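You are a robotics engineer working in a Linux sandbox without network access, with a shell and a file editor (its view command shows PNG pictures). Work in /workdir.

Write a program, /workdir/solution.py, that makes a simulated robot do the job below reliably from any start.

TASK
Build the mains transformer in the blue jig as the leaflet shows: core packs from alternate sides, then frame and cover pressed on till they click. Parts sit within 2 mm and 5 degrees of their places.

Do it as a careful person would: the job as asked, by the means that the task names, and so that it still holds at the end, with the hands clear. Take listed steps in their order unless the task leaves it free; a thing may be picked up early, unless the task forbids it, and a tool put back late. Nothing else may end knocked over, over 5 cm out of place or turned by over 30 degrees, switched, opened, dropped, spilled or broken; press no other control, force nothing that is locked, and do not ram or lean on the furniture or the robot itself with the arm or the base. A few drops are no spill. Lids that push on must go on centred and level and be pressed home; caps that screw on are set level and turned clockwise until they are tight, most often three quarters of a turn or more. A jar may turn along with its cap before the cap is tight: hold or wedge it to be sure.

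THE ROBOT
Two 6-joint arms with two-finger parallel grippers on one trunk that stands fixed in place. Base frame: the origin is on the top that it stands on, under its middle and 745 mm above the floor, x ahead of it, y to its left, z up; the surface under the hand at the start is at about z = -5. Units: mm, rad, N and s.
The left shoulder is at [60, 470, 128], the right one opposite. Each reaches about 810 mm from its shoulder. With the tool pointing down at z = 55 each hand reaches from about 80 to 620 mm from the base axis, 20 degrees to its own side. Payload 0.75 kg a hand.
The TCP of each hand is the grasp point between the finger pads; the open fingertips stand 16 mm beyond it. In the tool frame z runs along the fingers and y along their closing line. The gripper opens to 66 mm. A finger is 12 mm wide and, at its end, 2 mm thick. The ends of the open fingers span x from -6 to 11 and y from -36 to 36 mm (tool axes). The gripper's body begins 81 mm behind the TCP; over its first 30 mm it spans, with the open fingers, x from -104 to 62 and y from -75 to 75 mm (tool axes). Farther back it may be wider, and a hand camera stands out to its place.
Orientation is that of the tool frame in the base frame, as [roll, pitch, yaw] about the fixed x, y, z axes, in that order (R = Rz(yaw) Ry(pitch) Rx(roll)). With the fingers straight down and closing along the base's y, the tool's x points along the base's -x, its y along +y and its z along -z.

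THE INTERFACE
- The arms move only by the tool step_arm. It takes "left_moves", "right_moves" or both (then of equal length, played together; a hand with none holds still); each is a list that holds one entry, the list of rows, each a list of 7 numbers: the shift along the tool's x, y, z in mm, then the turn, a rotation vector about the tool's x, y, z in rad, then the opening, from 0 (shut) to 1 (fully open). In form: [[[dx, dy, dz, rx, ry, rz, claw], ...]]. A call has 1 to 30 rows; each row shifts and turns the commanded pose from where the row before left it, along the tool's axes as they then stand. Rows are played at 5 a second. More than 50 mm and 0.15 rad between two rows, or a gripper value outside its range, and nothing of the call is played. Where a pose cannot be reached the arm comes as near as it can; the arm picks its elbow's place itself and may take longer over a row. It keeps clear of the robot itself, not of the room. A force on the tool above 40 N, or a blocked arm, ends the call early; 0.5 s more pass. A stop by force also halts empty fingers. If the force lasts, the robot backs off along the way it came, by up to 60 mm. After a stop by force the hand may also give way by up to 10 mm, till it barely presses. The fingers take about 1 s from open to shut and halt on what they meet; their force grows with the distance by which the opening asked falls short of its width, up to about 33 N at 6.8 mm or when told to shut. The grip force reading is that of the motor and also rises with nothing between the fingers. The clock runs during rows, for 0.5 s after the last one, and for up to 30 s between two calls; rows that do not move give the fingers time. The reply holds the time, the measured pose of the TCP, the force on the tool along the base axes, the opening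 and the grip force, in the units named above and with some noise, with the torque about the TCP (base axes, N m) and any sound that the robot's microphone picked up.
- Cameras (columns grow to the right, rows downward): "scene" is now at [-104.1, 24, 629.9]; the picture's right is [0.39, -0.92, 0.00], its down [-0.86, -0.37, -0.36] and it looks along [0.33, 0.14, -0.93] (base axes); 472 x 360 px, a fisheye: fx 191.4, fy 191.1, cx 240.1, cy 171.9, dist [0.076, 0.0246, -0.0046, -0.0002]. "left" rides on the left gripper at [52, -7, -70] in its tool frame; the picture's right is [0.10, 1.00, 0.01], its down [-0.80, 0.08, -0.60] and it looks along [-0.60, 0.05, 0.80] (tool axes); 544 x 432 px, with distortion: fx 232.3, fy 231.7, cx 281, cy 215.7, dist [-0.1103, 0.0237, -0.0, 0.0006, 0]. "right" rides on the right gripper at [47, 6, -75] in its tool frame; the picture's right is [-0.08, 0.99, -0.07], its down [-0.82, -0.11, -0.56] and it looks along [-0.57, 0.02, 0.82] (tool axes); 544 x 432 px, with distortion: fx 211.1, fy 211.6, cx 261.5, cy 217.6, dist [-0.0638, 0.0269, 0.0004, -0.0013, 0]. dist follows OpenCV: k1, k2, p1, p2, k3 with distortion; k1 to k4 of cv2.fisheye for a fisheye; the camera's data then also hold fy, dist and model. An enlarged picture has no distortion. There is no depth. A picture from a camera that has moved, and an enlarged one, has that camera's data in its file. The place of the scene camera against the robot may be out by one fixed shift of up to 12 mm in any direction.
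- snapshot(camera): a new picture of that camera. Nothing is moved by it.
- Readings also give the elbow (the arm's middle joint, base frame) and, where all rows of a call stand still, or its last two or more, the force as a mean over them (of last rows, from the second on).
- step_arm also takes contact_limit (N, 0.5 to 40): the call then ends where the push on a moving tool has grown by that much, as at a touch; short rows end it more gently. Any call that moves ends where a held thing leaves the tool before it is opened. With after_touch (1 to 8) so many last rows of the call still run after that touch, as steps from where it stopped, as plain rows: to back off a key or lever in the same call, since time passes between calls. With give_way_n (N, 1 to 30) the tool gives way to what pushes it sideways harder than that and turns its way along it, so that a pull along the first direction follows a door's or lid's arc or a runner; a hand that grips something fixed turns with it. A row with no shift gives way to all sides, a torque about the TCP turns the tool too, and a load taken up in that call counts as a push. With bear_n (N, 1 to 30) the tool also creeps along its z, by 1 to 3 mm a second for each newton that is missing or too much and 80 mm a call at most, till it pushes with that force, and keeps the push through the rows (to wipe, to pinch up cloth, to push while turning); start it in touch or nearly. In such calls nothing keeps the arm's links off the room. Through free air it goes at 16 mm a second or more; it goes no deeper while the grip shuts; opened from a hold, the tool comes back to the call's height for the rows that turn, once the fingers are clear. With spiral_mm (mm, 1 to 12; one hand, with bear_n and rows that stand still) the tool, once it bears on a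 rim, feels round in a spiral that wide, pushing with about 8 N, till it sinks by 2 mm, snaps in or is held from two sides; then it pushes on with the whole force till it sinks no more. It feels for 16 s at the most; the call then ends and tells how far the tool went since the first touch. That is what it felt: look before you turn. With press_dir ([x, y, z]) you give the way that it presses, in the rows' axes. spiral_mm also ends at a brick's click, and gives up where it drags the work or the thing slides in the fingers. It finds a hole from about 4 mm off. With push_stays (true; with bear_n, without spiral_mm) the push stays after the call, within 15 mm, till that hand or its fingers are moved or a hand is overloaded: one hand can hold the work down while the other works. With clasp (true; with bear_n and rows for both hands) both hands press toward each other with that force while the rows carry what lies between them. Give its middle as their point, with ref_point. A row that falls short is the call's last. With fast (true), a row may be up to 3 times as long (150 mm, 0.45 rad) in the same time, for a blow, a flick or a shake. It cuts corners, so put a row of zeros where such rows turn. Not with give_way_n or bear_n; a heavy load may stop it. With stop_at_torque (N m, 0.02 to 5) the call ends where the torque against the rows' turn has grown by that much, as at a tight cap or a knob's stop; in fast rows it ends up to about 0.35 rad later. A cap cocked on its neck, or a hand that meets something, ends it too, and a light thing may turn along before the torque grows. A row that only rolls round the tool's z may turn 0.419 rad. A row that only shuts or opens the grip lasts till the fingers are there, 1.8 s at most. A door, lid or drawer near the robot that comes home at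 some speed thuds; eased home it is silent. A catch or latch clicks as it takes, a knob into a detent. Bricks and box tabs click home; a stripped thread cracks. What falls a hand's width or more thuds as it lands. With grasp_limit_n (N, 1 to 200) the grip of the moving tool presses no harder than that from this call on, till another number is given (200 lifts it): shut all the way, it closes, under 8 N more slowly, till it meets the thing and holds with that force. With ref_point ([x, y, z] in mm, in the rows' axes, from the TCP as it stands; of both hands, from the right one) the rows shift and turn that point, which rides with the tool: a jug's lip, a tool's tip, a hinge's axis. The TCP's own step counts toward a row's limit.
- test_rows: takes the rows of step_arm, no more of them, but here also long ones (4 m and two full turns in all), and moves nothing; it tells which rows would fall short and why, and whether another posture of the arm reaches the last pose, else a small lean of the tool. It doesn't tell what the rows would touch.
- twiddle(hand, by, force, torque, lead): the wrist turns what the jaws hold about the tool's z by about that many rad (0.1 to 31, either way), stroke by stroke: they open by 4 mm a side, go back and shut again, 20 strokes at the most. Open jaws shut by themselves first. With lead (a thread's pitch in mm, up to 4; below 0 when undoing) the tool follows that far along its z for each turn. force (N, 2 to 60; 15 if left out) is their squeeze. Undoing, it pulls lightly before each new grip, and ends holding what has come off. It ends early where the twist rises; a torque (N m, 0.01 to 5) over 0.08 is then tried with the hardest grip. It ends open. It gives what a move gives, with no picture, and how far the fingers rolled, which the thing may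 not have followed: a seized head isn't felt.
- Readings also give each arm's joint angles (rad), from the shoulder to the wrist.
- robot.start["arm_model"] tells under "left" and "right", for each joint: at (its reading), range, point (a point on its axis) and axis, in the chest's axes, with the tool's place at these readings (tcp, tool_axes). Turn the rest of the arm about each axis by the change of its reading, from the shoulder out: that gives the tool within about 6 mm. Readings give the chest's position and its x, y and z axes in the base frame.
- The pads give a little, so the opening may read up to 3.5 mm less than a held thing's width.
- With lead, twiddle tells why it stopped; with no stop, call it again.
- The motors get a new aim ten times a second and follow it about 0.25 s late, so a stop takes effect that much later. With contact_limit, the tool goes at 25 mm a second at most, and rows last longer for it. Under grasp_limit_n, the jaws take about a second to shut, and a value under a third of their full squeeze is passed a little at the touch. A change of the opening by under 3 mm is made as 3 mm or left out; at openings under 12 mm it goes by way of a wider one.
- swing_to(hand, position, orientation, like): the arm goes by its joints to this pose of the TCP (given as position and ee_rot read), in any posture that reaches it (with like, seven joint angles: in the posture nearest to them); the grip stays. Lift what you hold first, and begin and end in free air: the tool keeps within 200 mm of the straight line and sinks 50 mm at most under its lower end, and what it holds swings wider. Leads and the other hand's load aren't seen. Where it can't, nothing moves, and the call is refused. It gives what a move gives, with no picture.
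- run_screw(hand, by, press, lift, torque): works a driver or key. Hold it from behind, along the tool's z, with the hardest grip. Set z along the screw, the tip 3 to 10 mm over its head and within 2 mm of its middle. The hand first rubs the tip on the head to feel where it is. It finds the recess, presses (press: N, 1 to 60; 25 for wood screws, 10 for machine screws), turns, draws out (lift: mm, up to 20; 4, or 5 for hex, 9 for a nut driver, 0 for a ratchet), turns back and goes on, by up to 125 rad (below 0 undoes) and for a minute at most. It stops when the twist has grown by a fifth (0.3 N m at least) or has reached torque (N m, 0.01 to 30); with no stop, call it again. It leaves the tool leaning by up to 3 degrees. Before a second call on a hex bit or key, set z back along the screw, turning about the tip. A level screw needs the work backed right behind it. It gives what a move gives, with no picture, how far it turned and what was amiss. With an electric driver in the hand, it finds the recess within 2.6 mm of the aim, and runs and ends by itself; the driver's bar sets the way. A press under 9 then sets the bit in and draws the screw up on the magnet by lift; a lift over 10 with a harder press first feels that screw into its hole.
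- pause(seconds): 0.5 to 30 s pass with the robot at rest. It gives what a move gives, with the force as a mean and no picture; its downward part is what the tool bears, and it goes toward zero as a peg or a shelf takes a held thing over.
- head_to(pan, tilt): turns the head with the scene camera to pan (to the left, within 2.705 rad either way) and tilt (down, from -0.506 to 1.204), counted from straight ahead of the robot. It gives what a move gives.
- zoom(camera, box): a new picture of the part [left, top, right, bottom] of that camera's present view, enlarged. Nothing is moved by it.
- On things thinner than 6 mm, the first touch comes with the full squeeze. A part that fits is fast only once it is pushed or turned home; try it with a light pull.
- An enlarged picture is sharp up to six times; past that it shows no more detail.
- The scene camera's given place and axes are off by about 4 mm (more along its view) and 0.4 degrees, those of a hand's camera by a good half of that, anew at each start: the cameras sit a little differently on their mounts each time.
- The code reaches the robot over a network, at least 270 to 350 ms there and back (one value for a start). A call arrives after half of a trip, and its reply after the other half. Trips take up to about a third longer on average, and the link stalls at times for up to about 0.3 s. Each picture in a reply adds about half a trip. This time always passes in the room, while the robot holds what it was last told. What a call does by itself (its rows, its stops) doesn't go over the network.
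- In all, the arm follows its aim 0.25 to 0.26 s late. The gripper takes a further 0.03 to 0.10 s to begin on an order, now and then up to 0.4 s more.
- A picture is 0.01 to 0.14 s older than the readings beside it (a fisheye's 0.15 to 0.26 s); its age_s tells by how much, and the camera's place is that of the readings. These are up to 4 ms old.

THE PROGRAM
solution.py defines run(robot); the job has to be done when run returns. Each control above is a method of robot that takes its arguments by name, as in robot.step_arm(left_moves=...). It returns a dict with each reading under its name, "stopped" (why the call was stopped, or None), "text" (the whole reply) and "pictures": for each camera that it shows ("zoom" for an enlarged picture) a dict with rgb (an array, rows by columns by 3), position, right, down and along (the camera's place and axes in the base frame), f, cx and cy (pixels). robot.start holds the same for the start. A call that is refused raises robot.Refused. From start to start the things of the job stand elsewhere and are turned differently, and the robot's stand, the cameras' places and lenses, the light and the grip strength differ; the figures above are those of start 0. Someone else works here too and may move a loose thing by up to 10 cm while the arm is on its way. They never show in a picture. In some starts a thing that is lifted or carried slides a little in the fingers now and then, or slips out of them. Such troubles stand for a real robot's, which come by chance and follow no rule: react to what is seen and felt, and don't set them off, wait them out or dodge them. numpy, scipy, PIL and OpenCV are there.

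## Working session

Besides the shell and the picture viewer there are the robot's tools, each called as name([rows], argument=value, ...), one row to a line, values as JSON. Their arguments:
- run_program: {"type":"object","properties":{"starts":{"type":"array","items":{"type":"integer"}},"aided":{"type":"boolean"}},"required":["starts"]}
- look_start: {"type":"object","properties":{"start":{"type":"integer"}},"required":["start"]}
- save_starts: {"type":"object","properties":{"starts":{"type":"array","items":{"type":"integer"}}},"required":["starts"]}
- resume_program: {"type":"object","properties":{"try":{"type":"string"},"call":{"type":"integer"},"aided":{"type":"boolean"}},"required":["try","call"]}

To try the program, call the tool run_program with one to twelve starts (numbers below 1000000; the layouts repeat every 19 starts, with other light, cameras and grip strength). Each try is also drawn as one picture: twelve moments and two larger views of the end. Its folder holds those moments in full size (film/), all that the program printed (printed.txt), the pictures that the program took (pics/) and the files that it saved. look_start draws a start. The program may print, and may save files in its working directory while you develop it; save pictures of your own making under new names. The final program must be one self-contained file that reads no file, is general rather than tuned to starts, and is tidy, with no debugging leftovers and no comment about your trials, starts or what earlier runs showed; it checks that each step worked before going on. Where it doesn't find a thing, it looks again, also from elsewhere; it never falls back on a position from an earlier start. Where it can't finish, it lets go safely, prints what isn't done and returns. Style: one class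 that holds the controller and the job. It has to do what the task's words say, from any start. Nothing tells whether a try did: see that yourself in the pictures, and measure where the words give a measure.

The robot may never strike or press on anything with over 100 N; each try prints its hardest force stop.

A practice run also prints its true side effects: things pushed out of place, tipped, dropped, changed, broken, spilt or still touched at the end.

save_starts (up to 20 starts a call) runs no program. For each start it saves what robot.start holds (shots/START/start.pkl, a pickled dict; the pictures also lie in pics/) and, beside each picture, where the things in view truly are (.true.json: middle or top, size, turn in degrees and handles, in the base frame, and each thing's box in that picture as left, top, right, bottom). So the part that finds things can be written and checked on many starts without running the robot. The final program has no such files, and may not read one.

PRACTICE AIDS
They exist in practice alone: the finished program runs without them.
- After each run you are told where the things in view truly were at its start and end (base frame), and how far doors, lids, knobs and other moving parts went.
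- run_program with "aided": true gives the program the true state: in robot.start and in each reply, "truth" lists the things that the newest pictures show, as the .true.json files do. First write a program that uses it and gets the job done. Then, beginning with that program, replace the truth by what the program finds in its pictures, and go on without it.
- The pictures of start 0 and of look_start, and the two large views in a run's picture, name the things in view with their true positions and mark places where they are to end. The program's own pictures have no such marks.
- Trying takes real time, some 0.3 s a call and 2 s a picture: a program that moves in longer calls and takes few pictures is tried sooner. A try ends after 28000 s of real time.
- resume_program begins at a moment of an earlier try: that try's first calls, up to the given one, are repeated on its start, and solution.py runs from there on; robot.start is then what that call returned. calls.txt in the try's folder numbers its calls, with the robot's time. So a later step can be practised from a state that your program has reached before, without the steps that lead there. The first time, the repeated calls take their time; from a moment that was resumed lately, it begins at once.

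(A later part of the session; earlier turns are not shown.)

```bash
cd /workdir && cat dev/dbg.py; cat dev/lib.py; cat lg.py show.py ed.py exp.py; cat resume.txt; cat dev/x4.py; python make.py
```

```text
"""debug hooks; lines that use them end with '# dbg' and are stripped from the final program"""
import numpy as np, cv2, pickle, os, time
np.set_printoptions(precision=2,suppress=True,linewidth=200)
U=np.array([1,1,1,57.3,57.3,57.3]); G={}; N=dict(call=0,view=0,t0=time.time()); TRUTH=[]
def fmt(a):
    if isinstance(a,(float,np.floating)): return f'{a:.3f}'
    return str(a)
def say(*a):
    with open('log.txt','a') as f: f.write(f'[{N["call"]}] '+' '.join(fmt(x) for x in a)+'\n')
class Wrap:
    def __init__(s,r):
        s._r=r; s.start=r.start; s.Refused=r.Refused
        if r.start.get('time',9)>1: s.start=dict(pickle.load(open('/workdir/shots/0/start.pkl','rb')),time=9)
    def __getattr__(s,k):
        f=getattr(s._r,k)
        def g(**kw):
            N['call']+=1; r=f(**kw)
            ex=[l for l in r['text'].split('\n') if not l.startswith(('time','left_','right_','chest','head','left joints','right joints','stops so far'))]
            if ex and k not in('zoom','snapshot'): say('TXT',k,ex)
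            if r.get('truth'): TRUTH[:]=r['truth'] if not isinstance(r['truth'],dict) else r['truth']['things']
            return r
        return g
def wrap(robot,g): G.update(g); return Wrap(robot)
def pack(b): return (b.shape.name if b.shape.name!='fingers' else ('fingers',2*(b.shape.high[1]-1.4-.405*70)),b.pose,b.scale)
def view(tag,v,bodies,others,score,off=None,prior=None,doubt=None,white=None):
    N['view']+=1; os.makedirs('v',exist_ok=True)
    say('V%d'%N['view'],tag,score,'' if off is None else off*[1,1,1,57.3,57.3,57.3])
    pic=dict(v.picture); pic['rgb']=cv2.imencode('.jpg',pic['rgb'],[cv2.IMWRITE_JPEG_QUALITY,96,cv2.IMWRITE_JPEG_SAMPLING_FACTOR,cv2.IMWRITE_JPEG_SAMPLING_FACTOR_444])[1]
    pickle.dump(dict(tag=tag,pic=pic,pose=v.pose,bodies=[pack(b) for b in bodies],others=[pack(b) for b in others],score=score,prior=prior and pack(prior),doubt=doubt,white=white,truth=list(TRUTH),call=N['call']),open('v/%d.pkl'%N['view'],'wb'))
def move(b,tag,q,q0,force=None):
    tag+="F" if force is not None and np.any(force) else ""
    e=G['gap'](b.true_links(q)[6],b.tool())
    with open('moves.txt','a') as f: f.write(f'{N["call"]} {tag} {b.arm.hand} {b.held.shape.name[:3].strip().replace(" ","") if b.held else "-"} '+' '.join(f'{x:.4f}' for x in np.r_[q,q0,b.joints(),b.arm.bias,e,b.reading[b.arm.hand+'_force']])+'\n')
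def truth(name,near):
    T=[t for t in TRUTH if name in t['name'] and np.linalg.norm(np.array(t['centre'][:2])-near[:2])<60]
    say('TRUE',' | '.join(f"{t['name'][:2]} {t['centre'][0]:.0f},{t['centre'][1]:.0f},{t['centre'][2]:.0f} y{t['yaw']:.0f} t{t['tilt']}" for t in T))
def _enc(x):
    if isinstance(x,G['Body']): return ('BODY',)+pack(x)
    if isinstance(x,list): return [_enc(y) for y in x]
    return x
def _dec(x):
    if isinstance(x,tuple) and len(x)==4 and isinstance(x[0],str) and x[0]=='BODY':
        S={s.name:s for s in [G[k] for k in 'JIG COIL E_PACK I_PACK FRAME COVER LEAFLET STAND'.split()]+[G['POLE'].shape]+G['RESTS']}
        return G['Body'](S[x[1]],x[2],x[3])
    if isinstance(x,list): return [_dec(y) for y in x]
    return x
def checkpoint(b,tag=''):
    d={k:_enc(v) for k,v in b.__dict__.items() if k not in('robot','view')}
    d['reading']={k:v for k,v in d['reading'].items() if k!='pictures'}
    os.makedirs('ck',exist_ok=True); pickle.dump(d,open('ck/%d.pkl'%N['call'],'wb')); say('CHECKPOINT',tag,'robot time',b.reading['time'],'real',time.time()-N['t0'])
def restore(b):
    if b.robot.start['time']<1: return False
    p=open('/workdir/resume.txt').read().strip()
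    b.__dict__.update({k:_dec(v) if k!='arms' else v for k,v in pickle.load(open(p,'rb')).items()}); N['call']=int(os.path.basename(p)[:-4]); return True
import glob,pickle,json,time,sys,os
exec(compile(''.join(l for f in sorted(glob.glob('/workdir/src/[a-z]_*.py')) for l in open(f) if not l.rstrip().endswith('# dbg')),'src','exec'))
from base import save,tile,start,truth,AB,loadpic
from base import pose as rpose
np.set_printoptions(precision=2,suppress=True,linewidth=170)
SH={s.name:s for s in (*RESTS,JIG,COIL,E_PACK,I_PACK,FRAME,COVER,LEAFLET,STAND,POLE.shape)}
def draw(view,bodies,others=(),k=1.0,stretch=True,col=(0,255,0),im=None):
    if im is None:
        im=view.picture['rgb'].astype(float)
        if stretch:
            lo,hi=np.percentile(im,[0.5,99.5]); im=(im-lo)/(hi-lo+1e-9)*255
        im=cv2.resize(np.clip(im,0,255).astype(np.uint8),None,fx=k,fy=k,interpolation=cv2.INTER_CUBIC if k>1 else cv2.INTER_AREA)
    for b in bodies:
        P,T=outline(view,b,others)
        for u in (pixels(view,P)+.5)*k-.5: cv2.circle(im,(int(u[0]*16),int(u[1]*16)),9,col,-1,cv2.LINE_AA,4)
    return im
def unpack(p): return Body(SH[p[0]] if isinstance(p[0],str) else fingers_shape(p[0][1]),p[1],p[2])
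def rundir(run,s): return glob.glob(f'/workdir/runs/{int(run):03d}_*start{s}')[0]
def load(run,s,n):
    d=SimpleNamespace(**pickle.load(open(f'{rundir(run,s)}/v/{n}.pkl','rb'))); d.pic['rgb']=cv2.imdecode(d.pic['rgb'],1)
    d.view=make_view(d.pic,d.pose); d.bodies=[unpack(b) for b in d.bodies]; d.others=[unpack(b) for b in d.others]; d.prior=d.prior and unpack(d.prior); return d
def plot(series,title='',lim=None,size=(250,250)):
    im=np.full((size[1],size[0],3),255,np.uint8); P=np.concatenate([np.c_[x,y] for x,y in series])
    lo,hi=map(np.array,lim or (P.min(0),P.max(0)))
    f=lambda p:np.c_[(p[:,0]-lo[0])/(hi[0]-lo[0]+1e-9)*(size[0]-10)+5,size[1]-5-(p[:,1]-lo[1])/(hi[1]-lo[1]+1e-9)*(size[1]-10)]
    z=f(np.zeros((1,2)))[0].astype(int); cv2.line(im,(0,int(z[1])),(size[0],int(z[1])),(200,200,200)); cv2.line(im,(int(z[0]),0),(int(z[0]),size[1]),(200,200,200))
    for (x,y),c in zip(series,[(220,0,0),(0,150,0),(0,0,220),(0,0,0),(200,120,0),(150,0,150)]):
        u=f(np.c_[x,y]); cv2.polylines(im,[(u*16).astype(np.int32)],False,c,1,cv2.LINE_AA,4)
        for p in u: cv2.circle(im,(int(p[0]),int(p[1])),1,c,-1)
    cv2.putText(im,title,(3,12),0,.42,(0,0,0),1); cv2.rectangle(im,(0,0),(size[0]-1,size[1]-1),(0,0,0)); return im
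def builder(run,s,call=None):
    """a builder restored from a checkpoint (the last one by default), without a robot"""
    fs=sorted(glob.glob(rundir(run,s)+'/ck/*.pkl'),key=lambda f:int(os.path.basename(f)[:-4]))
    f=fs[-1] if call is None else fs[0] if call==0 else rundir(run,s)+f'/ck/{call}.pkl'
    def dec(x):
        if isinstance(x,tuple) and len(x)==4 and isinstance(x[0],str) and x[0]=='BODY': return Body(SH[x[1]],x[2],x[3])
        return [dec(y) for y in x] if isinstance(x,list) else x
    b=TransformerBuilder.__new__(TransformerBuilder); b.__dict__.update({k:dec(v) for k,v in pickle.load(open(f,'rb')).items()}); return b
import re
def ids(run,s,tag): return [int(m[1]) for l in open(rundir(run,s)+'/log.txt') for m in [re.search(r'V(\d+) '+tag,l)] if m]
U=np.array([1,1,1,57.3,57.3,57.3])
def crop(view,b,others,w=500,h=500,bodies=None):
    uv=pixels(view,corners(b)); lo=np.maximum(uv.min(0)-10,0); hi=uv.max(0)+10; k=min(w/(hi-lo)[0],h/(hi-lo)[1])
    return np.ascontiguousarray(draw(view,[b] if bodies is None else bodies,others,k=k)[int(lo[1]*k):int(hi[1]*k),int(lo[0]*k):int(hi[0]*k)])
"""lg.py run start [from to] [regex]"""
import sys,re,glob
f=glob.glob(f'/workdir/runs/{int(sys.argv[1]):03d}_start{sys.argv[2]}/log.txt')[0]
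a,b=(int(sys.argv[3]),int(sys.argv[4])) if len(sys.argv)>4 else (0,99999)
pat=sys.argv[5] if len(sys.argv)>5 else sys.argv[3] if len(sys.argv)==4 else '.'
for l in open(f):
    m=re.match(r'\[(\d+)\]',l)
    if m and a<=int(m[1])<=b and re.search(pat,l): print(re.sub(r'(\.\d)\d+(?=[^\[]*\])',r'\1',re.sub(' +',' ',l.strip()))[:330])
"""show.py run start width views...  (n or a-b; suffix r = raw)"""
import sys; sys.path.insert(0,'/workdir/dev')
from lib import *
run,s,w=sys.argv[1],sys.argv[2],int(sys.argv[3]); ims=[]
for a in sys.argv[4:]:
    if ':' in a: s,a=a.split(':')
    raw=a.endswith('r'); a=a.rstrip('r')
    for n in range(int(a.split('-')[0]),int(a.split('-')[-1])+1):
        d=load(run,s,n); im=draw(d.view,[] if raw else d.bodies,d.others,k=min(w/d.view.size[0],.85*w/d.view.size[1]))
        cv2.putText(im,f'{s}:{n} {d.tag} {d.score:.2f}',(3,12),0,.42,(255,0,255),1); ims.append(im)
save(tile(ims,max(1,1500//w)))
import glob
def rep(a,b,count=1):
    hits=[f for f in glob.glob('/workdir/src/*.py') if a in open(f).read()]
    assert len(hits)==1,(len(hits),a)
    s=open(hits[0]).read(); assert count==0 or s.count(a)==count,(s.count(a),a)
    open(hits[0],'w').write(s.replace(a,b))
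def redef(name,text):
    """replace a whole def (function or method) by name"""
    import re
    hits=[(f,m) for f in glob.glob('/workdir/src/*.py') for m in re.finditer(r'^( {0,4})def %s\('%name,open(f).read(),re.M)]
    assert len(hits)==1,(len(hits),name)
    f,m=hits[0]; s=open(f).read(); n=len(m[1])
    e=re.search(r'\n\n+ {0,%d}\S'%n,s[m.end():]); end=m.end()+e.start() if e else len(s.rstrip('\n'))
    t=text.strip('\n')
    open(f,'w').write(s[:m.start()]+t+s[end:] if t else s[:m.start()].rstrip('\n')+s[end:])
"""exp.py file : solution.py = sources + experiment"""
import sys,subprocess
subprocess.run(['python','/workdir/make.py'])
open('/workdir/solution.py','a').write('\n\n'+open(sys.argv[1]).read())
/workdir/runs/029_start1/ck/63.pkl
def run(robot):
    import pickle
    robot = DBG.wrap(robot, globals())
    b = TransformerBuilder(robot); DBG.restore(b)
    L, R = b.arms
    def shot(tag, pts, bodies):
        v = b.hand_view(np.array(pts, float), 10); DBG.view(tag, v, bodies, (), 0)
    def probe(tool, to, tag):
        rows, pose = [], b.arm.command
        for k in range(30):
            g = frame(at=np.multiply(to, k)) @ tool
            s = inv(pose) @ g; rows.append([*s[:3, 3], *rotvec(s), b.arm.claw]); pose = g
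        r = robot._r.test_rows(**{b.arm.hand + '_moves': [rows]}); DBG.say(tag, r['text'][:300].replace('\n', ' '))
    b.use(R); b.set_claw(66)
    for yaw in (0, 90):
        b.travel(flat(150, -120, 110, yaw * DEG + 0.3) @ DOWN)
        for z in (20, 50, 90):
            for dy in (0, 45):
                probe(flat(130, 0, z, (yaw + dy) * DEG) @ DOWN, (-3, 0, 0), f'yaw {yaw+dy} z {z}')
    b.travel(flat(0, -140, 55, 90 * DEG) @ DOWN @ turn(y=-0.3))
    shot('pole', block(both(70), [0], (0, 130)), [POLE])
    b.travel(flat(0, -190, 90, 90 * DEG) @ DOWN @ turn(y=-0.5))
    shot('pole', block(both(90), [0], (0, 220)), [POLE])
    b.travel(flat(300, -130, 100, 90 * DEG) @ DOWN @ turn(y=-0.5))
    for yaw in (0, -90, -180):
        b.arm = L; b.set_claw(66); b.travel(flat(300, 110, 50, yaw * DEG) @ DOWN); t = b.tool(); DBG.say('tool', t.round(4).tolist())
        b.arm = R; shot('hand', apply(t, block(both(110), both(90), (20, -200))), [Body(fingers_shape(66), t)])
1985 lines
```

run_program(starts=[0,1,3,5,6,13], aided=true)

```text
start 0: the program ran to its end; ended at 1654 s after 759 calls; force stops 0; side effects: none; picture: runs/031_start0/film.png
truly, at the start (base frame, mm): mains coil middle [338.0, 232.0, 23.0], turned 157.0 degrees; e-shaped core pack middle [-100.0, -210.0, 13.0], turned 28.0 degrees; straight core pack middle [241.0, 66.0, 13.0], turned 152.0 degrees; e-shaped core pack middle [-21.0, -169.0, 13.0], turned 28.0 degrees; straight core pack middle [306.0, 115.0, 13.0], turned 123.0 degrees; e-shaped core pack middle [-143.0, -128.0, 13.0], turned 28.0 degrees; straight core pack middle [200.0, 116.0, 13.0], turned 123.0 degrees; e-shaped core pack middle [-75.0, -79.0, 13.0], turned -104.0 degrees; straight core pack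 middle [282.0, 155.0, 13.0], turned -83.0 degrees; clamp frame middle [124.0, -189.0, 13.0], turned 32.0 degrees; terminal cover middle [243.0, 409.0, 3.0], turned 55.0 degrees; short pack rest middle [253.0, 115.0, 2.0], turned 33.0 degrees
truly, at the end (base frame, mm): mains coil middle [109.0, -24.0, 45.0], turned 45.0 degrees; straight core pack middle [96.0, -38.0, 37.0], turned 45.0 degrees; straight core pack middle [122.0, -11.0, 29.0], turned 45.0 degrees; straight core pack middle [121.0, -12.0, 45.0], turned 45.0 degrees; e-shaped core pack middle [112.0, -21.0, 53.0], turned -135.0 degrees; straight core pack middle [96.0, -37.0, 53.0], turned -135.0 degrees; clamp frame middle [109.0, -24.0, 43.0], turned 45.0 degrees; terminal cover middle [109.0, -24.0, 74.0], turned -135.0 degrees
Step 5: stopped in row 5 (left hand): the held thing left the tool; the commanded pose is now the measured one.
Step 8: there is no free way for the arm.
Step 8: there is no free way for the arm.
Step 11: the cover would not go home.

start 1: the program ran to its end; ended at 1412 s after 668 calls; force stops 0; side effects: none; picture: runs/031_start1/film.png
truly, at the start (base frame, mm): mains coil middle [265.0, 99.0, 29.0], turned 98.0 degrees; e-shaped core pack middle [96.0, 307.0, 18.0], turned -179.0 degrees; straight core pack middle [64.0, -188.0, 17.0], turned 55.0 degrees; e-shaped core pack middle [20.0, 302.0, 18.0], turned 3.0 degrees; straight core pack middle [138.0, -239.0, 17.0], turned 55.0 degrees; e-shaped core pack middle [92.0, 222.0, 18.0], turned -141.0 degrees; straight core pack middle [88.0, -146.0, 17.0], turned -80.0 degrees; e-shaped core pack middle [11.0, 215.0, 18.0], turned -50.0 degrees; straight core pack middle [162.0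, -199.0, 17.0], turned -51.0 degrees; clamp frame middle [176.0, 298.0, 19.0], turned 99.0 degrees; terminal cover middle [231.0, -1.0, 8.0], turned -41.0 degrees; short pack rest middle [118.0, -189.0, 6.0], turned -35.0 degrees; long pack rest middle [55.0, 261.0, 7.0], turned -179.0 degrees
truly, at the end (base frame, mm): mains coil middle [100.0, 46.0, 52.0], turned 91.0 degrees; e-shaped core pack middle [100.0, 51.0, 61.0], turned -89.0 degrees; clamp frame middle [100.0, 46.0, 50.0], turned 91.0 degrees; terminal cover middle [100.0, 46.0, 84.0], turned -89.0 degrees
Step 3: there is no free way for the arm.
Step 6: there is no free way for the arm.
Step 7: the I pack has shifted in the fingers.

start 3: the program ran to its end; ended at 1306 s after 620 calls; force stops 0; side effects: none; picture: runs/031_start3/film.png
truly, at the start (base frame, mm): mains coil middle [218.0, 234.0, 22.0], turned 140.0 degrees; e-shaped core pack middle [504.0, 217.0, 11.0], turned 141.0 degrees; straight core pack middle [38.0, -212.0, 10.0], turned 41.0 degrees; e-shaped core pack middle [438.0, 271.0, 11.0], turned 141.0 degrees; straight core pack middle [93.0, -284.0, 10.0], turned -149.0 degrees; e-shaped core pack middle [453.0, 161.0, 11.0], turned 79.0 degrees; straight core pack middle [81.0, -175.0, 10.0], turned 41.0 degrees; e-shaped core pack middle [382.0, 202.0, 11.0], turned 52.0 degrees; straight core pack middle [137.0, -239.0, 10.0], turned 41.0 degrees; clamp frame middle [321.0, 301.0, 12.0], turned -83.0 degrees; terminal cover middle [493.0, 319.0, 1.0], turned 55.0 degrees; long pack rest middle [444.0, 208.0, 0.0], turned 141.0 degrees; short pack rest middle [88.0, -226.0, 0.0], turned -49.0 degrees
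truly, at the end (base frame, mm): mains coil middle [185.0, 24.0, 45.0], turned 60.0 degrees; e-shaped core pack middle [187.0, 28.0, 54.0], turned -120.0 degrees; e-shaped core pack middle [182.0, 20.0, 29.0], turned 60.0 degrees; e-shaped core pack middle [188.0, 29.0, 37.0], turned -120.0 degrees; clamp frame middle [185.0, 24.0, 43.0], turned -120.0 degrees; terminal cover middle [185.0, 24.0, 76.0], turned 60.0 degrees; long pack rest middle [444.0, 208.0, 0.0], turned 141.0 degrees
Step 3: there is no free way for the arm.
Step 4: there is no free way for the arm.

start 5: the program ran to its end; ended at 1440 s after 653 calls; force stops 0; side effects: none; picture: runs/031_start5/film.png
truly, at the start (base frame, mm): mains coil middle [448.0, 331.0, 19.0], turned 3.0 degrees; e-shaped core pack middle [72.0, -298.0, 9.0], turned -71.0 degrees; straight core pack middle [250.0, 173.0, 9.0], turned 175.0 degrees; e-shaped core pack middle [152.0, -282.0, 9.0], turned 109.0 degrees; straight core pack middle [248.0, 257.0, 9.0], turned -105.0 degrees; e-shaped core pack middle [42.0, -234.0, 9.0], turned 22.0 degrees; straight core pack middle [190.0, 178.0, 9.0], turned 82.0 degrees; e-shaped core pack middle [126.0, -201.0, 9.0], turned 22.0 degrees; straight core pack middle [197.0, 268.0, 9.0], turned 175.0 degrees; clamp frame middle [221.0, -79.0, 9.0], turned -140.0 degrees; terminal cover middle [116.0, 130.0, -1.0], turned -104.0 degrees; short pack rest middle [223.0, 220.0, -2.0], turned 85.0 degrees; long pack rest middle [100.0, -262.0, -2.0], turned 22.0 degrees
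truly, at the end (base frame, mm): mains coil middle [142.0, 0.0, 41.0], turned -124.0 degrees; e-shaped core pack middle [144.0, 3.0, 49.0], turned -124.0 degrees; straight core pack middle [151.0, 15.0, 41.0], turned -124.0 degrees; straight core pack middle [132.0, -16.0, 33.0], turned -124.0 degrees; clamp frame middle [142.0, 0.0, 39.0], turned -124.0 degrees; terminal cover middle [142.0, 0.0, 71.0], turned 56.0 degrees; short pack rest middle [220.0, 221.0, -2.0], turned 83.0 degrees; long pack rest middle [100.0, -262.0, -2.0], turned 21.0 degrees
Step 8: stopped in row 4 (right hand): the held thing left the tool; the commanded pose is now the measured one.

start 6: the program ran to its end; ended at 1108 s after 534 calls; force stops 0; side effects: none; picture: runs/031_start6/film.png
truly, at the start (base frame, mm): mains coil middle [128.0, 197.0, 29.0], turned -57.0 degrees; e-shaped core pack middle [354.0, 418.0, 16.0], turned -136.0 degrees; straight core pack middle [109.0, 21.0, 17.0], turned -20.0 degrees; e-shaped core pack middle [290.0, 365.0, 16.0], turned 57.0 degrees; straight core pack middle [80.0, -59.0, 17.0], turned -20.0 degrees; e-shaped core pack middle [417.0, 353.0, 16.0], turned -136.0 degrees; straight core pack middle [163.0, 2.0, 17.0], turned -20.0 degrees; e-shaped core pack middle [355.0, 293.0, 16.0], turned -136.0 degrees; straight core pack middle [133.0, -78.0, 17.0], turned -20.0 degrees; clamp frame middle [-48.0, 150.0, 18.0], turned 2.0 degrees; terminal cover middle [289.0, -110.0, 7.0], turned -115.0 degrees; leaflet middle [442.0, 133.0, 136.0], turned -126.0 degrees; long pack rest middle [356.0, 357.0, 6.0], turned -136.0 degrees; short pack rest middle [121.0, -28.0, 6.0], turned -110.0 degrees
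truly, at the end (base frame, mm): mains coil middle [232.0, 180.0, 52.0], turned 56.0 degrees; e-shaped core pack middle [235.0, 184.0, 36.0], turned -124.0 degrees; e-shaped core pack middle [235.0, 184.0, 53.0], turned -124.0 degrees; straight core pack middle [244.0, 196.0, 61.0], turned -124.0 degrees; e-shaped core pack middle [229.0, 176.0, 44.0], turned 56.0 degrees; e-shaped core pack middle [230.0, 176.0, 61.0], turned 56.0 degrees; clamp frame middle [232.0, 180.0, 50.0], turned -124.0 degrees; terminal cover middle [232.0, 180.0, 84.0], turned 56.0 degrees; long pack rest middle [356.0, 357.0, 6.0], turned -136.0 degrees; leaflet middle [442.0, 133.0, 136.0], turned -126.0 degrees

start 13: the program ran to its end; ended at 1556 s after 746 calls; force stops 0; side effects: none; picture: runs/031_start13/film.png
truly, at the start (base frame, mm): mains coil middle [152.0, -140.0, 19.0], turned -115.0 degrees; e-shaped core pack middle [-44.0, -331.0, 8.0], turned 53.0 degrees; straight core pack middle [154.0, 22.0, 8.0], turned 133.0 degrees; e-shaped core pack middle [9.0, -262.0, 8.0], turned -158.0 degrees; straight core pack middle [220.0, 82.0, 8.0], turned 133.0 degrees; e-shaped core pack middle [-102.0, -287.0, 8.0], turned -143.0 degrees; straight core pack middle [114.0, 66.0, 8.0], turned 133.0 degrees; e-shaped core pack middle [-70.0, -210.0, 8.0], turned -90.0 degrees; straight core pack middle [179.0, 126.0, 8.0], turned 133.0 degrees; clamp frame middle [347.0, 42.0, 8.0], turned -61.0 degrees; terminal cover middle [251.0, 230.0, -2.0], turned -46.0 degrees; short pack rest middle [167.0, 74.0, -3.0], turned 43.0 degrees
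truly, at the end (base frame, mm): mains coil middle [82.0, -90.0, 40.0], turned -136.0 degrees; e-shaped core pack middle [85.0, -86.0, 49.0], turned -136.0 degrees; straight core pack middle [69.0, -102.0, 49.0], turned 44.0 degrees; clamp frame middle [82.0, -90.0, 38.0], turned 44.0 degrees; terminal cover middle [82.0, -90.0, 70.0], turned -136.0 degrees
Step 8: a pose was out of reach.
Step 8: a pose was out of reach.
Step 8: the fingers did not close on the E pack.
Step 9: a pose was out of reach.
Step 9: the fingers did not close on the I pack.
Step 9: the I pack would not go home.
```

View /workdir/runs/031_start0/film.png

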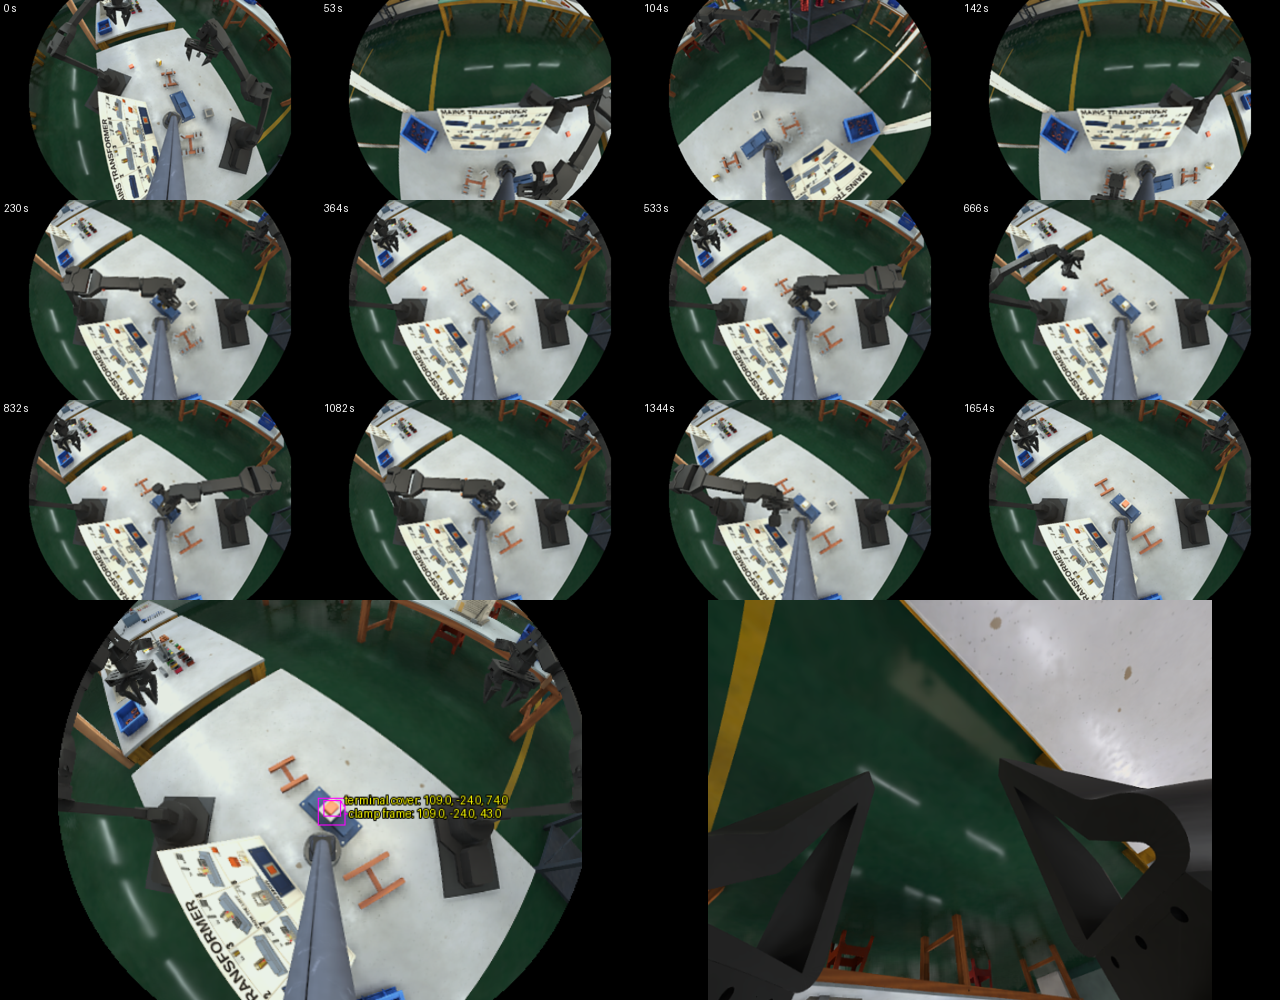

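```bash
cd /workdir; for s in 0 1 3 5 6 13; do echo == $s; python lg.py 31 $s 'RESULT|MISHAP|heard|pinched|berth' | grep -v 'RESULT 0' | cut -c1-150; done
```

```text
== 0
[162] RESULT 1 E pack [ 0.2 -0.0 0.4 -0.0 0.4 -0.1]
[200] RESULT 1 E pack [-0.5 -0.1 0.2 -0.2 0.2 0.1]
[201] RESULT 2 I pack [-0.4 -1.2 0.1 0.3 0.0 0.1]
[209] pinched 53.539 [ 0.4 -0.1 -0.9]
[215] RESULT 1 E pack [-0.5 -0. 0.2 -0.0 0.1 0.2]
[216] RESULT 2 I pack [-0.4 -0.0 0.2 0.3 0.1 0.1]
[282] RESULT 3 E pack [-0.3 0.1 0.5 0.2 -0.1 -0.0]
[295] MISHAP stopped in row 5 (left hand): the held thing left the tool; the commanded pose is now the measured one
[351] RESULT 3 E pack [-0.7 -0.1 0.3 0.4 0.2 0.4]
[352] RESULT 4 I pack [-0.2 -0.0 0.0 -0.1 -0.1 0.3]
[407] RESULT 5 E pack [ 0.4 0.1 0.3 -0.1 -0.1 -0.0]
[469] RESULT 5 E pack [-0.5 0.1 0.7 -0.6 -0.1 -0.2]
[470] RESULT 6 I pack [ 0.2 -2.2 0.2 -0.1 -0.1 -0.2]
[476] pinched 53.887 [ 0.3 -1.2 3.1]
[482] RESULT 5 E pack [-0.9 0.3 0.5 -0.3 -0. -0.0]
[483] RESULT 6 I pack [ 0.3 -0.2 0.3 -0.1 0.2 -0.3]
[497] pinched 44.018 [ 0.0 -0.0 0.2]
[503] RESULT 5 E pack [-0.3 -0.0 0.0 -0.1 0.1 -0.1]
[504] RESULT 6 I pack [ 0.3 0.2 0.2 0.0 0.2 -0.0]
[524] MISHAP there is no free way for the arm
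[525] MISHAP there is no free way for the arm
[526] berth 3.550 [ 215. -105. -0.8] [0. 0. 1.]
[577] RESULT 7 E pack [0.4 0.3 0.4 0.3 0.3 0.3]
[593] berth 2.704 [ 75. 105. -0.8] [0. 0. 1.]
[638] RESULT 7 E pack [-0.3 0.3 0.5 0.0 0.3 0.2]
[639] RESULT 8 I pack [ 0.4 0.2 0.1 -0.2 -0.2 0.1]
[684] TXT step_arm ['heard: snap']
[691] RESULT 9 frame [ 0.1 -0. -0.5 -0.5 -0.2 -0.6 ]
[733] MISHAP the cover would not go home
[751] TXT step_arm ['heard: snap']
[757] RESULT 10 cover [ 0.1 0.2 0.9 -0.1 -0.1 -0.3]
== 1
[148] RESULT 1 E pack [-0.3 0.4 0.0 -0.1 -0.4 0.1]
[181] RESULT 1 E pack [-0.7 0.3 0.1 -0.3 -0.0 0.2]
[182] RESULT 2 I pack [-1.3 -0.1 0.0 0.0 0.0 0.1]
[183] MISHAP there is no free way for the arm
[188] RESULT 1 E pack [-0.8 0.3 0.0 -0.3 0.0 0.2]
[189] RESULT 2 I pack [-1.1 -0.1 -0.2 0.0 0.2 0.1]
[196] pinched 44.206 [0.3 0.2 0.4]
[202] RESULT 1 E pack [ 0.4 0.4 -0.3 0.0 0.4 0.2]
[203] RESULT 2 I pack [-0.4 -0.1 -0.2 -0.2 0.2 0.3]
[239] RESULT 3 E pack [ 0.1 0.5 -0.0 0.1 -0.3 0.3]
[287] RESULT 3 E pack [-0.4 0.4 0.0 0.4 0.1 0.1]
[288] RESULT 4 I pack [-1.2 0.4 -0.2 0.0 -0.2 0.0]
[294] pinched 44.423 [-0.3 0.8 2.5]
[300] RESULT 3 E pack [ 0.2 0.8 -0.3 0.7 0.5 -0.1]
[301] RESULT 4 I pack [-0.3 0.2 0.4 -0.0 -0.1 -0.2]
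[301] MISHAP there is no free way for the arm
[366] RESULT 5 E pack [-1.7 0.1 -0.1 -0.2 -0.1 -0.0]
[401] MISHAP the I pack has shifted in the fingers
[403] berth 2.871 [355. 35. 4.5] [0. 0. 1.]
[445] RESULT 5 E pack [-0.9 0.1 -0.0 -0.2 -0.0 -0.1]
[446] RESULT 6 I pack [-0.9 0.8 -0.0 -0. 0.0 -0.0]
[452] pinched 44.064 [-0.0 -0.2 1.9]
[458] RESULT 5 E pack [0.1 0.4 0.5 0.3 0.3 0.2 ]
[459] RESULT 6 I pack [ 0.1 1.1 0.4 -0.0 0.0 0.1]
[470] pinched 53.518 [ 0.0 0.3 -0.1]
[476] RESULT 5 E pack [-0.4 -0.4 -0.1 -0.0 0.2 -0.4]
[477] RESULT 6 I pack [ 0.0 0.4 -0.1 0.0 0.2 -0.3]
[525] RESULT 7 E pack [-0.1 -0.1 -0.0 0.5 0.0 -0.0]
[558] berth 2.412 [ 285. -175. 4.5] [0. 0. 1.]
[596] RESULT 7 E pack [-0.8 -0.5 0.0 0.5 0.3 -0.1]
[597] RESULT 8 I pack [ 0.1 -0.3 -0.2 -0.2 -0.8 -0.0]
[630] TXT step_arm ['heard: snap']
[637] RESULT 9 frame [ 0.3 -0.3 -1.6 0.0 -0.4 -0.4]
[660] TXT step_arm ['heard: snap']
[666] RESULT 10 cover [ 0.3 -0.0 0.2 0.0 -0.0 -0.1]
== 3
[159] RESULT 1 E pack [-0.5 -0.0 -0. -0.0 -0.0 -0.3]
[159] MISHAP there is no free way for the arm
[197] RESULT 1 E pack [-0.5 -0.2 0.2 -0.1 -0.0 -0.1]
[198] RESULT 2 I pack [-0.0 0.9 0.0 -0.2 -0.2 -0.3]
[198] MISHAP there is no free way for the arm
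[248] RESULT 3 E pack [-0.4 0.0 -0.0 0.3 0.3 0.2]
[287] RESULT 3 E pack [-0.6 0.1 -0.0 0.3 0.3 -0.2 ]
[288] RESULT 4 I pack [-0.4 -0.1 -0.1 0.2 0.2 0.0]
[349] RESULT 5 E pack [ 0.0 0.5 0.1 -0.1 0.1 -0.0]
[398] RESULT 5 E pack [-0.7 0.3 0.3 -0.1 -0.0 -0.2]
[399] RESULT 6 I pack [ 0.2 1.3 0.1 0.0 -0.0 -0.3]
[407] pinched 53.551 [0.2 0.0 1.2]
[413] RESULT 5 E pack [-0.8 -0.2 0.2 0.4 -0. -0.4]
[428] pinched 44.222 [-0.2 1.3 -0.0]
[434] RESULT 5 E pack [-0.6 -0.3 -0.1 0.1 0.2 -0.1]
[435] RESULT 6 I pack [ 0.5 0.7 0.3 0.2 -0.0 -0.1]
[473] RESULT 7 E pack [ 0.1 0.3 0.0 0.5 -1.1 -0.2 ]
[514] RESULT 7 E pack [-0.4 0.3 0.3 0.4 -0.1 -0.1]
[515] RESULT 8 I pack [-0.8 -0.6 0.0 0. 0.8 0.0]
[523] pinched 44.224 [0.5 0.0 0.4]
[529] RESULT 7 E pack [ 0.2 0.2 0.0 0.4 0.1 -0.0]
[530] RESULT 8 I pack [-0.3 -0.5 0.1 0.0 0.9 -0.2]
[566] TXT step_arm ['heard: snap']
[573] RESULT 9 frame [ 0.0 0.3 -0.7 0.0 -0.0 -0.1 ]
[613] TXT step_arm ['heard: snap']
[619] RESULT 10 cover [ 0.0 -0.2 0.5 -0.1 0.1 0.0]
== 5
[138] RESULT 1 E pack [-0.1 -0.1 0.0 -0.2 -0.0 -0.2]
[169] RESULT 1 E pack [-0.4 -0.2 -0. -0.2 0.0 0.2]
[170] RESULT 2 I pack [-1.0 0.0 -0.1 -0.2 -0.2 0. ]
[178] pinched 44.107 [ 0.2 -0.5 0.3]
[184] RESULT 1 E pack [-0.4 0.2 -0.4 -0.5 0.3 0.2]
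[185] RESULT 2 I pack [ 0.1 -0.4 0.1 0.0 -0.1 -0.0]
[227] RESULT 3 E pack [ 0.3 -0.1 -0.0 0.3 -0. 0.0]
[266] RESULT 3 E pack [-0.8 -0.3 0.1 0.3 0.1 -0.4]
[267] RESULT 4 I pack [ 0.0 -0.5 -0.0 -0.0 0.3 0.1]
[274] pinched 44.103 [-0.1 0.2 -0.7]
[280] RESULT 3 E pack [ 0.1 -0.0 -0.2 0.5 0.3 0.1]
[281] RESULT 4 I pack [-0.2 -0.6 0.2 0.1 0.3 -0. ]
[326] RESULT 5 E pack [-0.6 -0.2 0.0 -0.3 0.2 -0.1]
[356] RESULT 5 E pack [-0.8 -0.2 0.1 -0.3 0.1 -0.0]
[357] RESULT 6 I pack [-0.9 -0.2 -0. -0.1 0.1 -0.2]
[363] pinched 44.096 [ 0.1 -0.6 0.3]
[369] RESULT 5 E pack [ 0.2 0.3 -0.2 0.3 0.1 0.0]
[370] RESULT 6 I pack [-0.5 -0.8 -0.1 -0.1 0.1 0.0]
[399] MISHAP stopped in row 4 (right hand): the held thing left the tool; the commanded pose is now the measured one
[430] berth 2.748 [355. 35. -5.1] [0. 0. 1.]
[484] RESULT 7 E pack [ 0.0 0.5 0.0 0.0 -0. 0.1]
[538] RESULT 7 E pack [-1.2 0.1 0.3 0.1 -0.1 0.7]
[539] RESULT 8 I pack [-0.9 2.3 -0.4 -0.2 0.3 -0.0]
[548] pinched 44.104 [-0.0 -0.9 0.2 ]
[554] RESULT 7 E pack [-0.4 0.0 -0.1 0.6 -0.0 -0.1]
[555] RESULT 8 I pack [ 0.1 2.0 -0.7 -0.8 0.4 0. ]
[561] pinched 53.407 [ 0.1 -0.5 0.0]
[567] RESULT 7 E pack [-0.6 -0.4 0.2 0.7 -0.4 -0.2]
[568] RESULT 8 I pack [ 0.1 0.3 -0.1 -0.8 0.4 0.1]
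[607] TXT step_arm ['heard: snap']
[614] RESULT 9 frame [ 0.1 0.1 -0.8 0.0 -0.2 -0.1]
[646] TXT step_arm ['heard: snap']
[652] RESULT 10 cover [ 0.1 0.5 0.6 0.1 0.3 -0.0]
== 6
[142] RESULT 1 E pack [ 0.2 -0.5 0.4 -0.3 -0.4 -0.1]
[170] RESULT 1 E pack [-0.4 -0.6 0.5 -0.4 -0.2 0.0]
[171] RESULT 2 I pack [-0.0 0.8 0.3 -0.0 0.0 -0.1]
[205] RESULT 3 E pack [-0.1 0.4 0.3 0.1 -0.2 -0.6 ]
[243] RESULT 3 E pack [-0.6 0.3 0.2 0.2 0.2 -0.5]
[244] RESULT 4 I pack [-0.1 0.3 0.0 -0.0 0.3 0.0]
[279] RESULT 5 E pack [-0.1 -0.0 0.3 0.0 0.0 0. ]
[319] RESULT 5 E pack [-0.8 0.0 0.4 -0.1 0.0 0.0]
[320] RESULT 6 I pack [0.1 0.6 0.4 0.5 0.3 0.1]
[327] pinched 44.239 [ 0.0 -0.1 0.4]
[333] RESULT 5 E pack [-0.7 0.7 -0.3 0.1 0.2 0.3]
[334] RESULT 6 I pack [0.4 0.1 0.1 0.4 0.3 0.0]
[380] RESULT 7 E pack [ 0.0 -0.5 0.5 0.6 0.2 -0.1]
[410] RESULT 7 E pack [-0.5 -0.3 0.3 0.5 0.2 0.0]
[411] RESULT 8 I pack [-0.0 0.8 -0.0 -0.3 -1.2 -0.2]
[445] TXT step_arm ['heard: snap']
[452] RESULT 9 frame [-0.2 -0.3 -0.8 -0.9 -0.0 -0.1]
[468] berth 3.037 [-135. -35. 6.2] [0. 0. 1.]
[527] TXT step_arm ['heard: snap']
[533] RESULT 10 cover [-0.1 0.7 -0.0 -0.4 0.1 0.0]
== 13
[136] RESULT 1 E pack [-0.1 0.1 -0.0 0.0 -0.2 -0.1]
[169] RESULT 1 E pack [-0.4 0.1 0.0 -0.0 -0.2 -0.1]
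[170] RESULT 2 I pack [-0.5 -0.4 -0.0 0.0 0.7 0.3]
[233] RESULT 3 E pack [-0.5 0.2 0.1 0.5 0.3 -0.0]
[274] RESULT 3 E pack [-0.8 0.2 -0.4 0.3 0.2 -0.2]
[275] RESULT 4 I pack [-0.6 -0.1 -0.3 -0.0 0.1 0.1]
[282] pinched 44.070 [0.3 0.1 0.4]
[288] RESULT 3 E pack [-0.1 -0.0 -0.5 0.5 0.5 0.1]
[289] RESULT 4 I pack [ 0.0 0.1 -0.0 -0.0 0.2 -0.1 ]
[341] RESULT 5 E pack [-0.1 -0.0 -0.0 0.0 -0.0 0.3]
[384] RESULT 5 E pack [-0.6 -0.0 0.2 -0.0 0.1 0.2 ]
[385] RESULT 6 I pack [-0.8 -0.5 -0.1 -0.3 -0.9 -0.2]
[397] pinched 44.062 [-0.1 0.2 0.8]
[403] RESULT 5 E pack [-0.0 -0.2 -0.3 -0.1 0.4 0.1]
[404] RESULT 6 I pack [ 0.0 -0.5 0.1 -0.2 -0.8 0.4]
[412] MISHAP a pose was out of reach
[423] MISHAP a pose was out of reach
[442] MISHAP the fingers did not close on the E pack
[497] RESULT 7 E pack [-1.0 0.2 0.2 -0.2 0.2 0.0]
[503] MISHAP a pose was out of reach
[522] MISHAP the fingers did not close on the I pack
[585] MISHAP the I pack would not go home
[605] RESULT 7 E pack [-1.6 0.0 -0.1 0.1 0.1 -0.4]
[606] RESULT 8 I pack [-0.9 -0.9 -0.1 -0.0 -0.1 0.2]
[613] pinched 44.049 [ 0.3 -0.0 1.1]
[619] RESULT 7 E pack [ 0.3 0.3 -0.4 0.7 0.2 0.0]
[620] RESULT 8 I pack [-0.3 -1.1 0.1 -0.0 -0.0 -0.2]
[630] pinched 53.284 [ 0.3 -0.0 0.4]
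[636] RESULT 7 E pack [ 0.1 0.1 -0.1 0.5 0.3 -0.2]
[637] RESULT 8 I pack [-0.3 -0.0 -0.3 -0.1 0.2 0.1]
[676] TXT step_arm ['heard: snap']
[683] RESULT 9 frame [-0.2 -0.3 -1.0 -0.3 0.3 0.1 ]
[698] berth 2.925 [285. -35. -0.4] [0. 0. 1.]
[739] TXT step_arm ['heard: snap']
[745] RESULT 10 cover [-0.0 -0.6 0.4 0.0 -0.1 -0.1]
```

```bash
cd /workdir && python lg.py 31 0 692 760 | grep -v CHECKP | cut -c1-200
```

```text
[696] V215 match cover 0.983 [-4.9 -3.6 1.0 0.0 0.0 -0.0]
[699] V216 match cover 0.970 [ 0.0 -0.1 -0.2 -0.2 -0.1 0.0]
[700] settle 1 [ 0.4 0.9 -0.3 0.1 -0.3 0.2] None
[705] settle 4 [ 0.9 0.3 0.2 0.1 -0.1 0. ] None
[706] closed 28.100 29.071 32.800 [ 0.6 -0.7 0.4]
[708] V217 match cover 0.836 [ 0.9 0.0 0.0 -0.2 -0.7 0.1 ]
[708] V218 match cover 0.835 [ 0.9 0.0 -0. -0.2 -0.7 0.1 ]
[708] V219 match cover 0.835 [ 0.9 0.0 -0.0 -0.3 -0.7 0.1 ]
[711] V220 match cover 0.971 [ 1.0 0.1 -3.7 -0.2 -0.4 -0. ]
[712] V221 match jig 0.925 [-0.2 0.3 -0.1 -0.2 -0.2 0.0]
[714] settle 1 [-1.7 0.3 -0.5 0.4 0.4 -0.1] None
[715] V222 match cover 0.966 [ 1.0 0.8 0.1 0.1 -0.2 -0.0]
[716] V223 match jig 0.934 [ 0.1 -0.0 -0.0 -0.2 -0.1 0.0]
[722] settle 6 [-0.2 0.1 0.7 0.7 0.0 -0.0] None
[722] lower 0.000 [ 0.0 -0.2 9.1 -0.5 0.4 0.0] [1.4, -8.8, -0.2]
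[723] lower 0.250 [ 0.1 -0.3 7.6 -0.3 0.2 -0.0] [0.5, 7.6, 2.8]
[724] lower 0.000 [ 0.5 0.2 5.3 -0.0 -0.0 -0. ] [1.5, -3.2, -0.4]
[725] lower 0.250 [ 0.5 0. 4.5 -0.1 0.0 -0. ] [1.3, -2.0, 6.4]
[726] lower 0.575 [ 0.5 0. 4.7 -0.1 0.0 -0. ] [1.5, -4.8, 1.7]
[727] lower 0.997 [ 1.1 0.6 4.7 0.0 -0.1 0. ] [-1.0, 4.9, -2.4]
[728] lower 1.547 [ 0.7 0.4 4.6 -0.0 -0.0 -0. ] [1.0, -0.6, 1.4]
[729] lower 2.261 [ 0.5 -0.0 4.5 -0.1 0.0 -0. ] [1.5, -3.5, 3.8]
[730] lower 3.189 [ 0.7 0.1 4.4 -0.1 -0.0 -0. ] [0.3, 0.0, 3.3]
[731] lower 4.396 [ 0.4 -0.1 4.4 -0.1 0.0 -0. ] [0.4, -6.9, 7.9]
[732] lower 5.964 [ 0.7 0.1 4.4 -0.1 0.0 -0. ] [0.2, -2.5, 6.9]
[733] MISHAP the cover would not go home
[737] V224 match cover 0.966 [-0.8 -1.1 -2.4 -0.5 -0.5 -0.0]
[738] V225 match jig 0.922 [-0.1 0.0 -0.1 -0.2 -0.2 0.0]
[740] settle 1 [ 0.1 -1.3 -0.2 -0.1 0.1 0.1] None
[741] V226 match cover 0.971 [-0.0 0.2 -0.3 -0. 0.2 0.1]
[742] V227 match jig 0.937 [ 0.0 0.2 -0.0 -0.1 -0.1 0.0]
[744] settle 2 [ 0.0 0.0 0.2 0.3 -0.0 -0. ] None
[744] lower 0.000 [-0.0 0.0 9.7 -0.1 0.2 0. ] [0.6, -2.0, -0.8]
[745] lower 0.000 [ 0.1 0.6 5.6 -0.0 0.2 0.1] [1.3, -1.5, 2.4]
[746] lower 0.000 [ 0.3 0.3 1.7 -0.2 -0.1 -0.1] [0.1, 2.4, 2.7]
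[747] press 4.000 [-0.4, 0.2, 2.4] [-0. -0. -0. -0. -0. -0.]
[748] press 6.000 [0.6, -4.1, 8.6] [-0. -0. -0.2 -0. -0. -0. ]
[749] press 8.000 [0.6, -4.0, 12.1] [-0. -0.2 -0.3 -0.1 -0. -0. ]
[750] press 10.000 [-0.4, 1.7, 13.6] [ 0.1 -0.1 -0.4 -0.0 -0.0 -0. ]
[751] TXT step_arm ['heard: snap']
[751] press 12.000 [0.3, 1.5, 13.9] [-0.3 -0.3 -1.3 -0.0 -0.0 -0.1]
[756] V228 match jig 0.928 [ 0.0 0.0 0.1 -0.1 -0.1 0.0]
[757] V229 match cover 0.984 [ 0.2 0.0 0.3 0.1 0.1 -0.0]
[757] RESULT 10 cover [ 0.1 0.2 0.9 -0.1 -0.1 -0.3]
[757] TRUE ma 109,-24,45 y45 t0 | e- 112,-21,37 y-134 t0 | st 96,-38,37 y45 t0 | e- 105,-28,29 y45 t0 | st 122,-11,29 y45 t0 | e- 105,-28,45 y45 t0 | st 121,-12,45 y45 t0 | e- 112,-21,53 y-135 t0 | st
```

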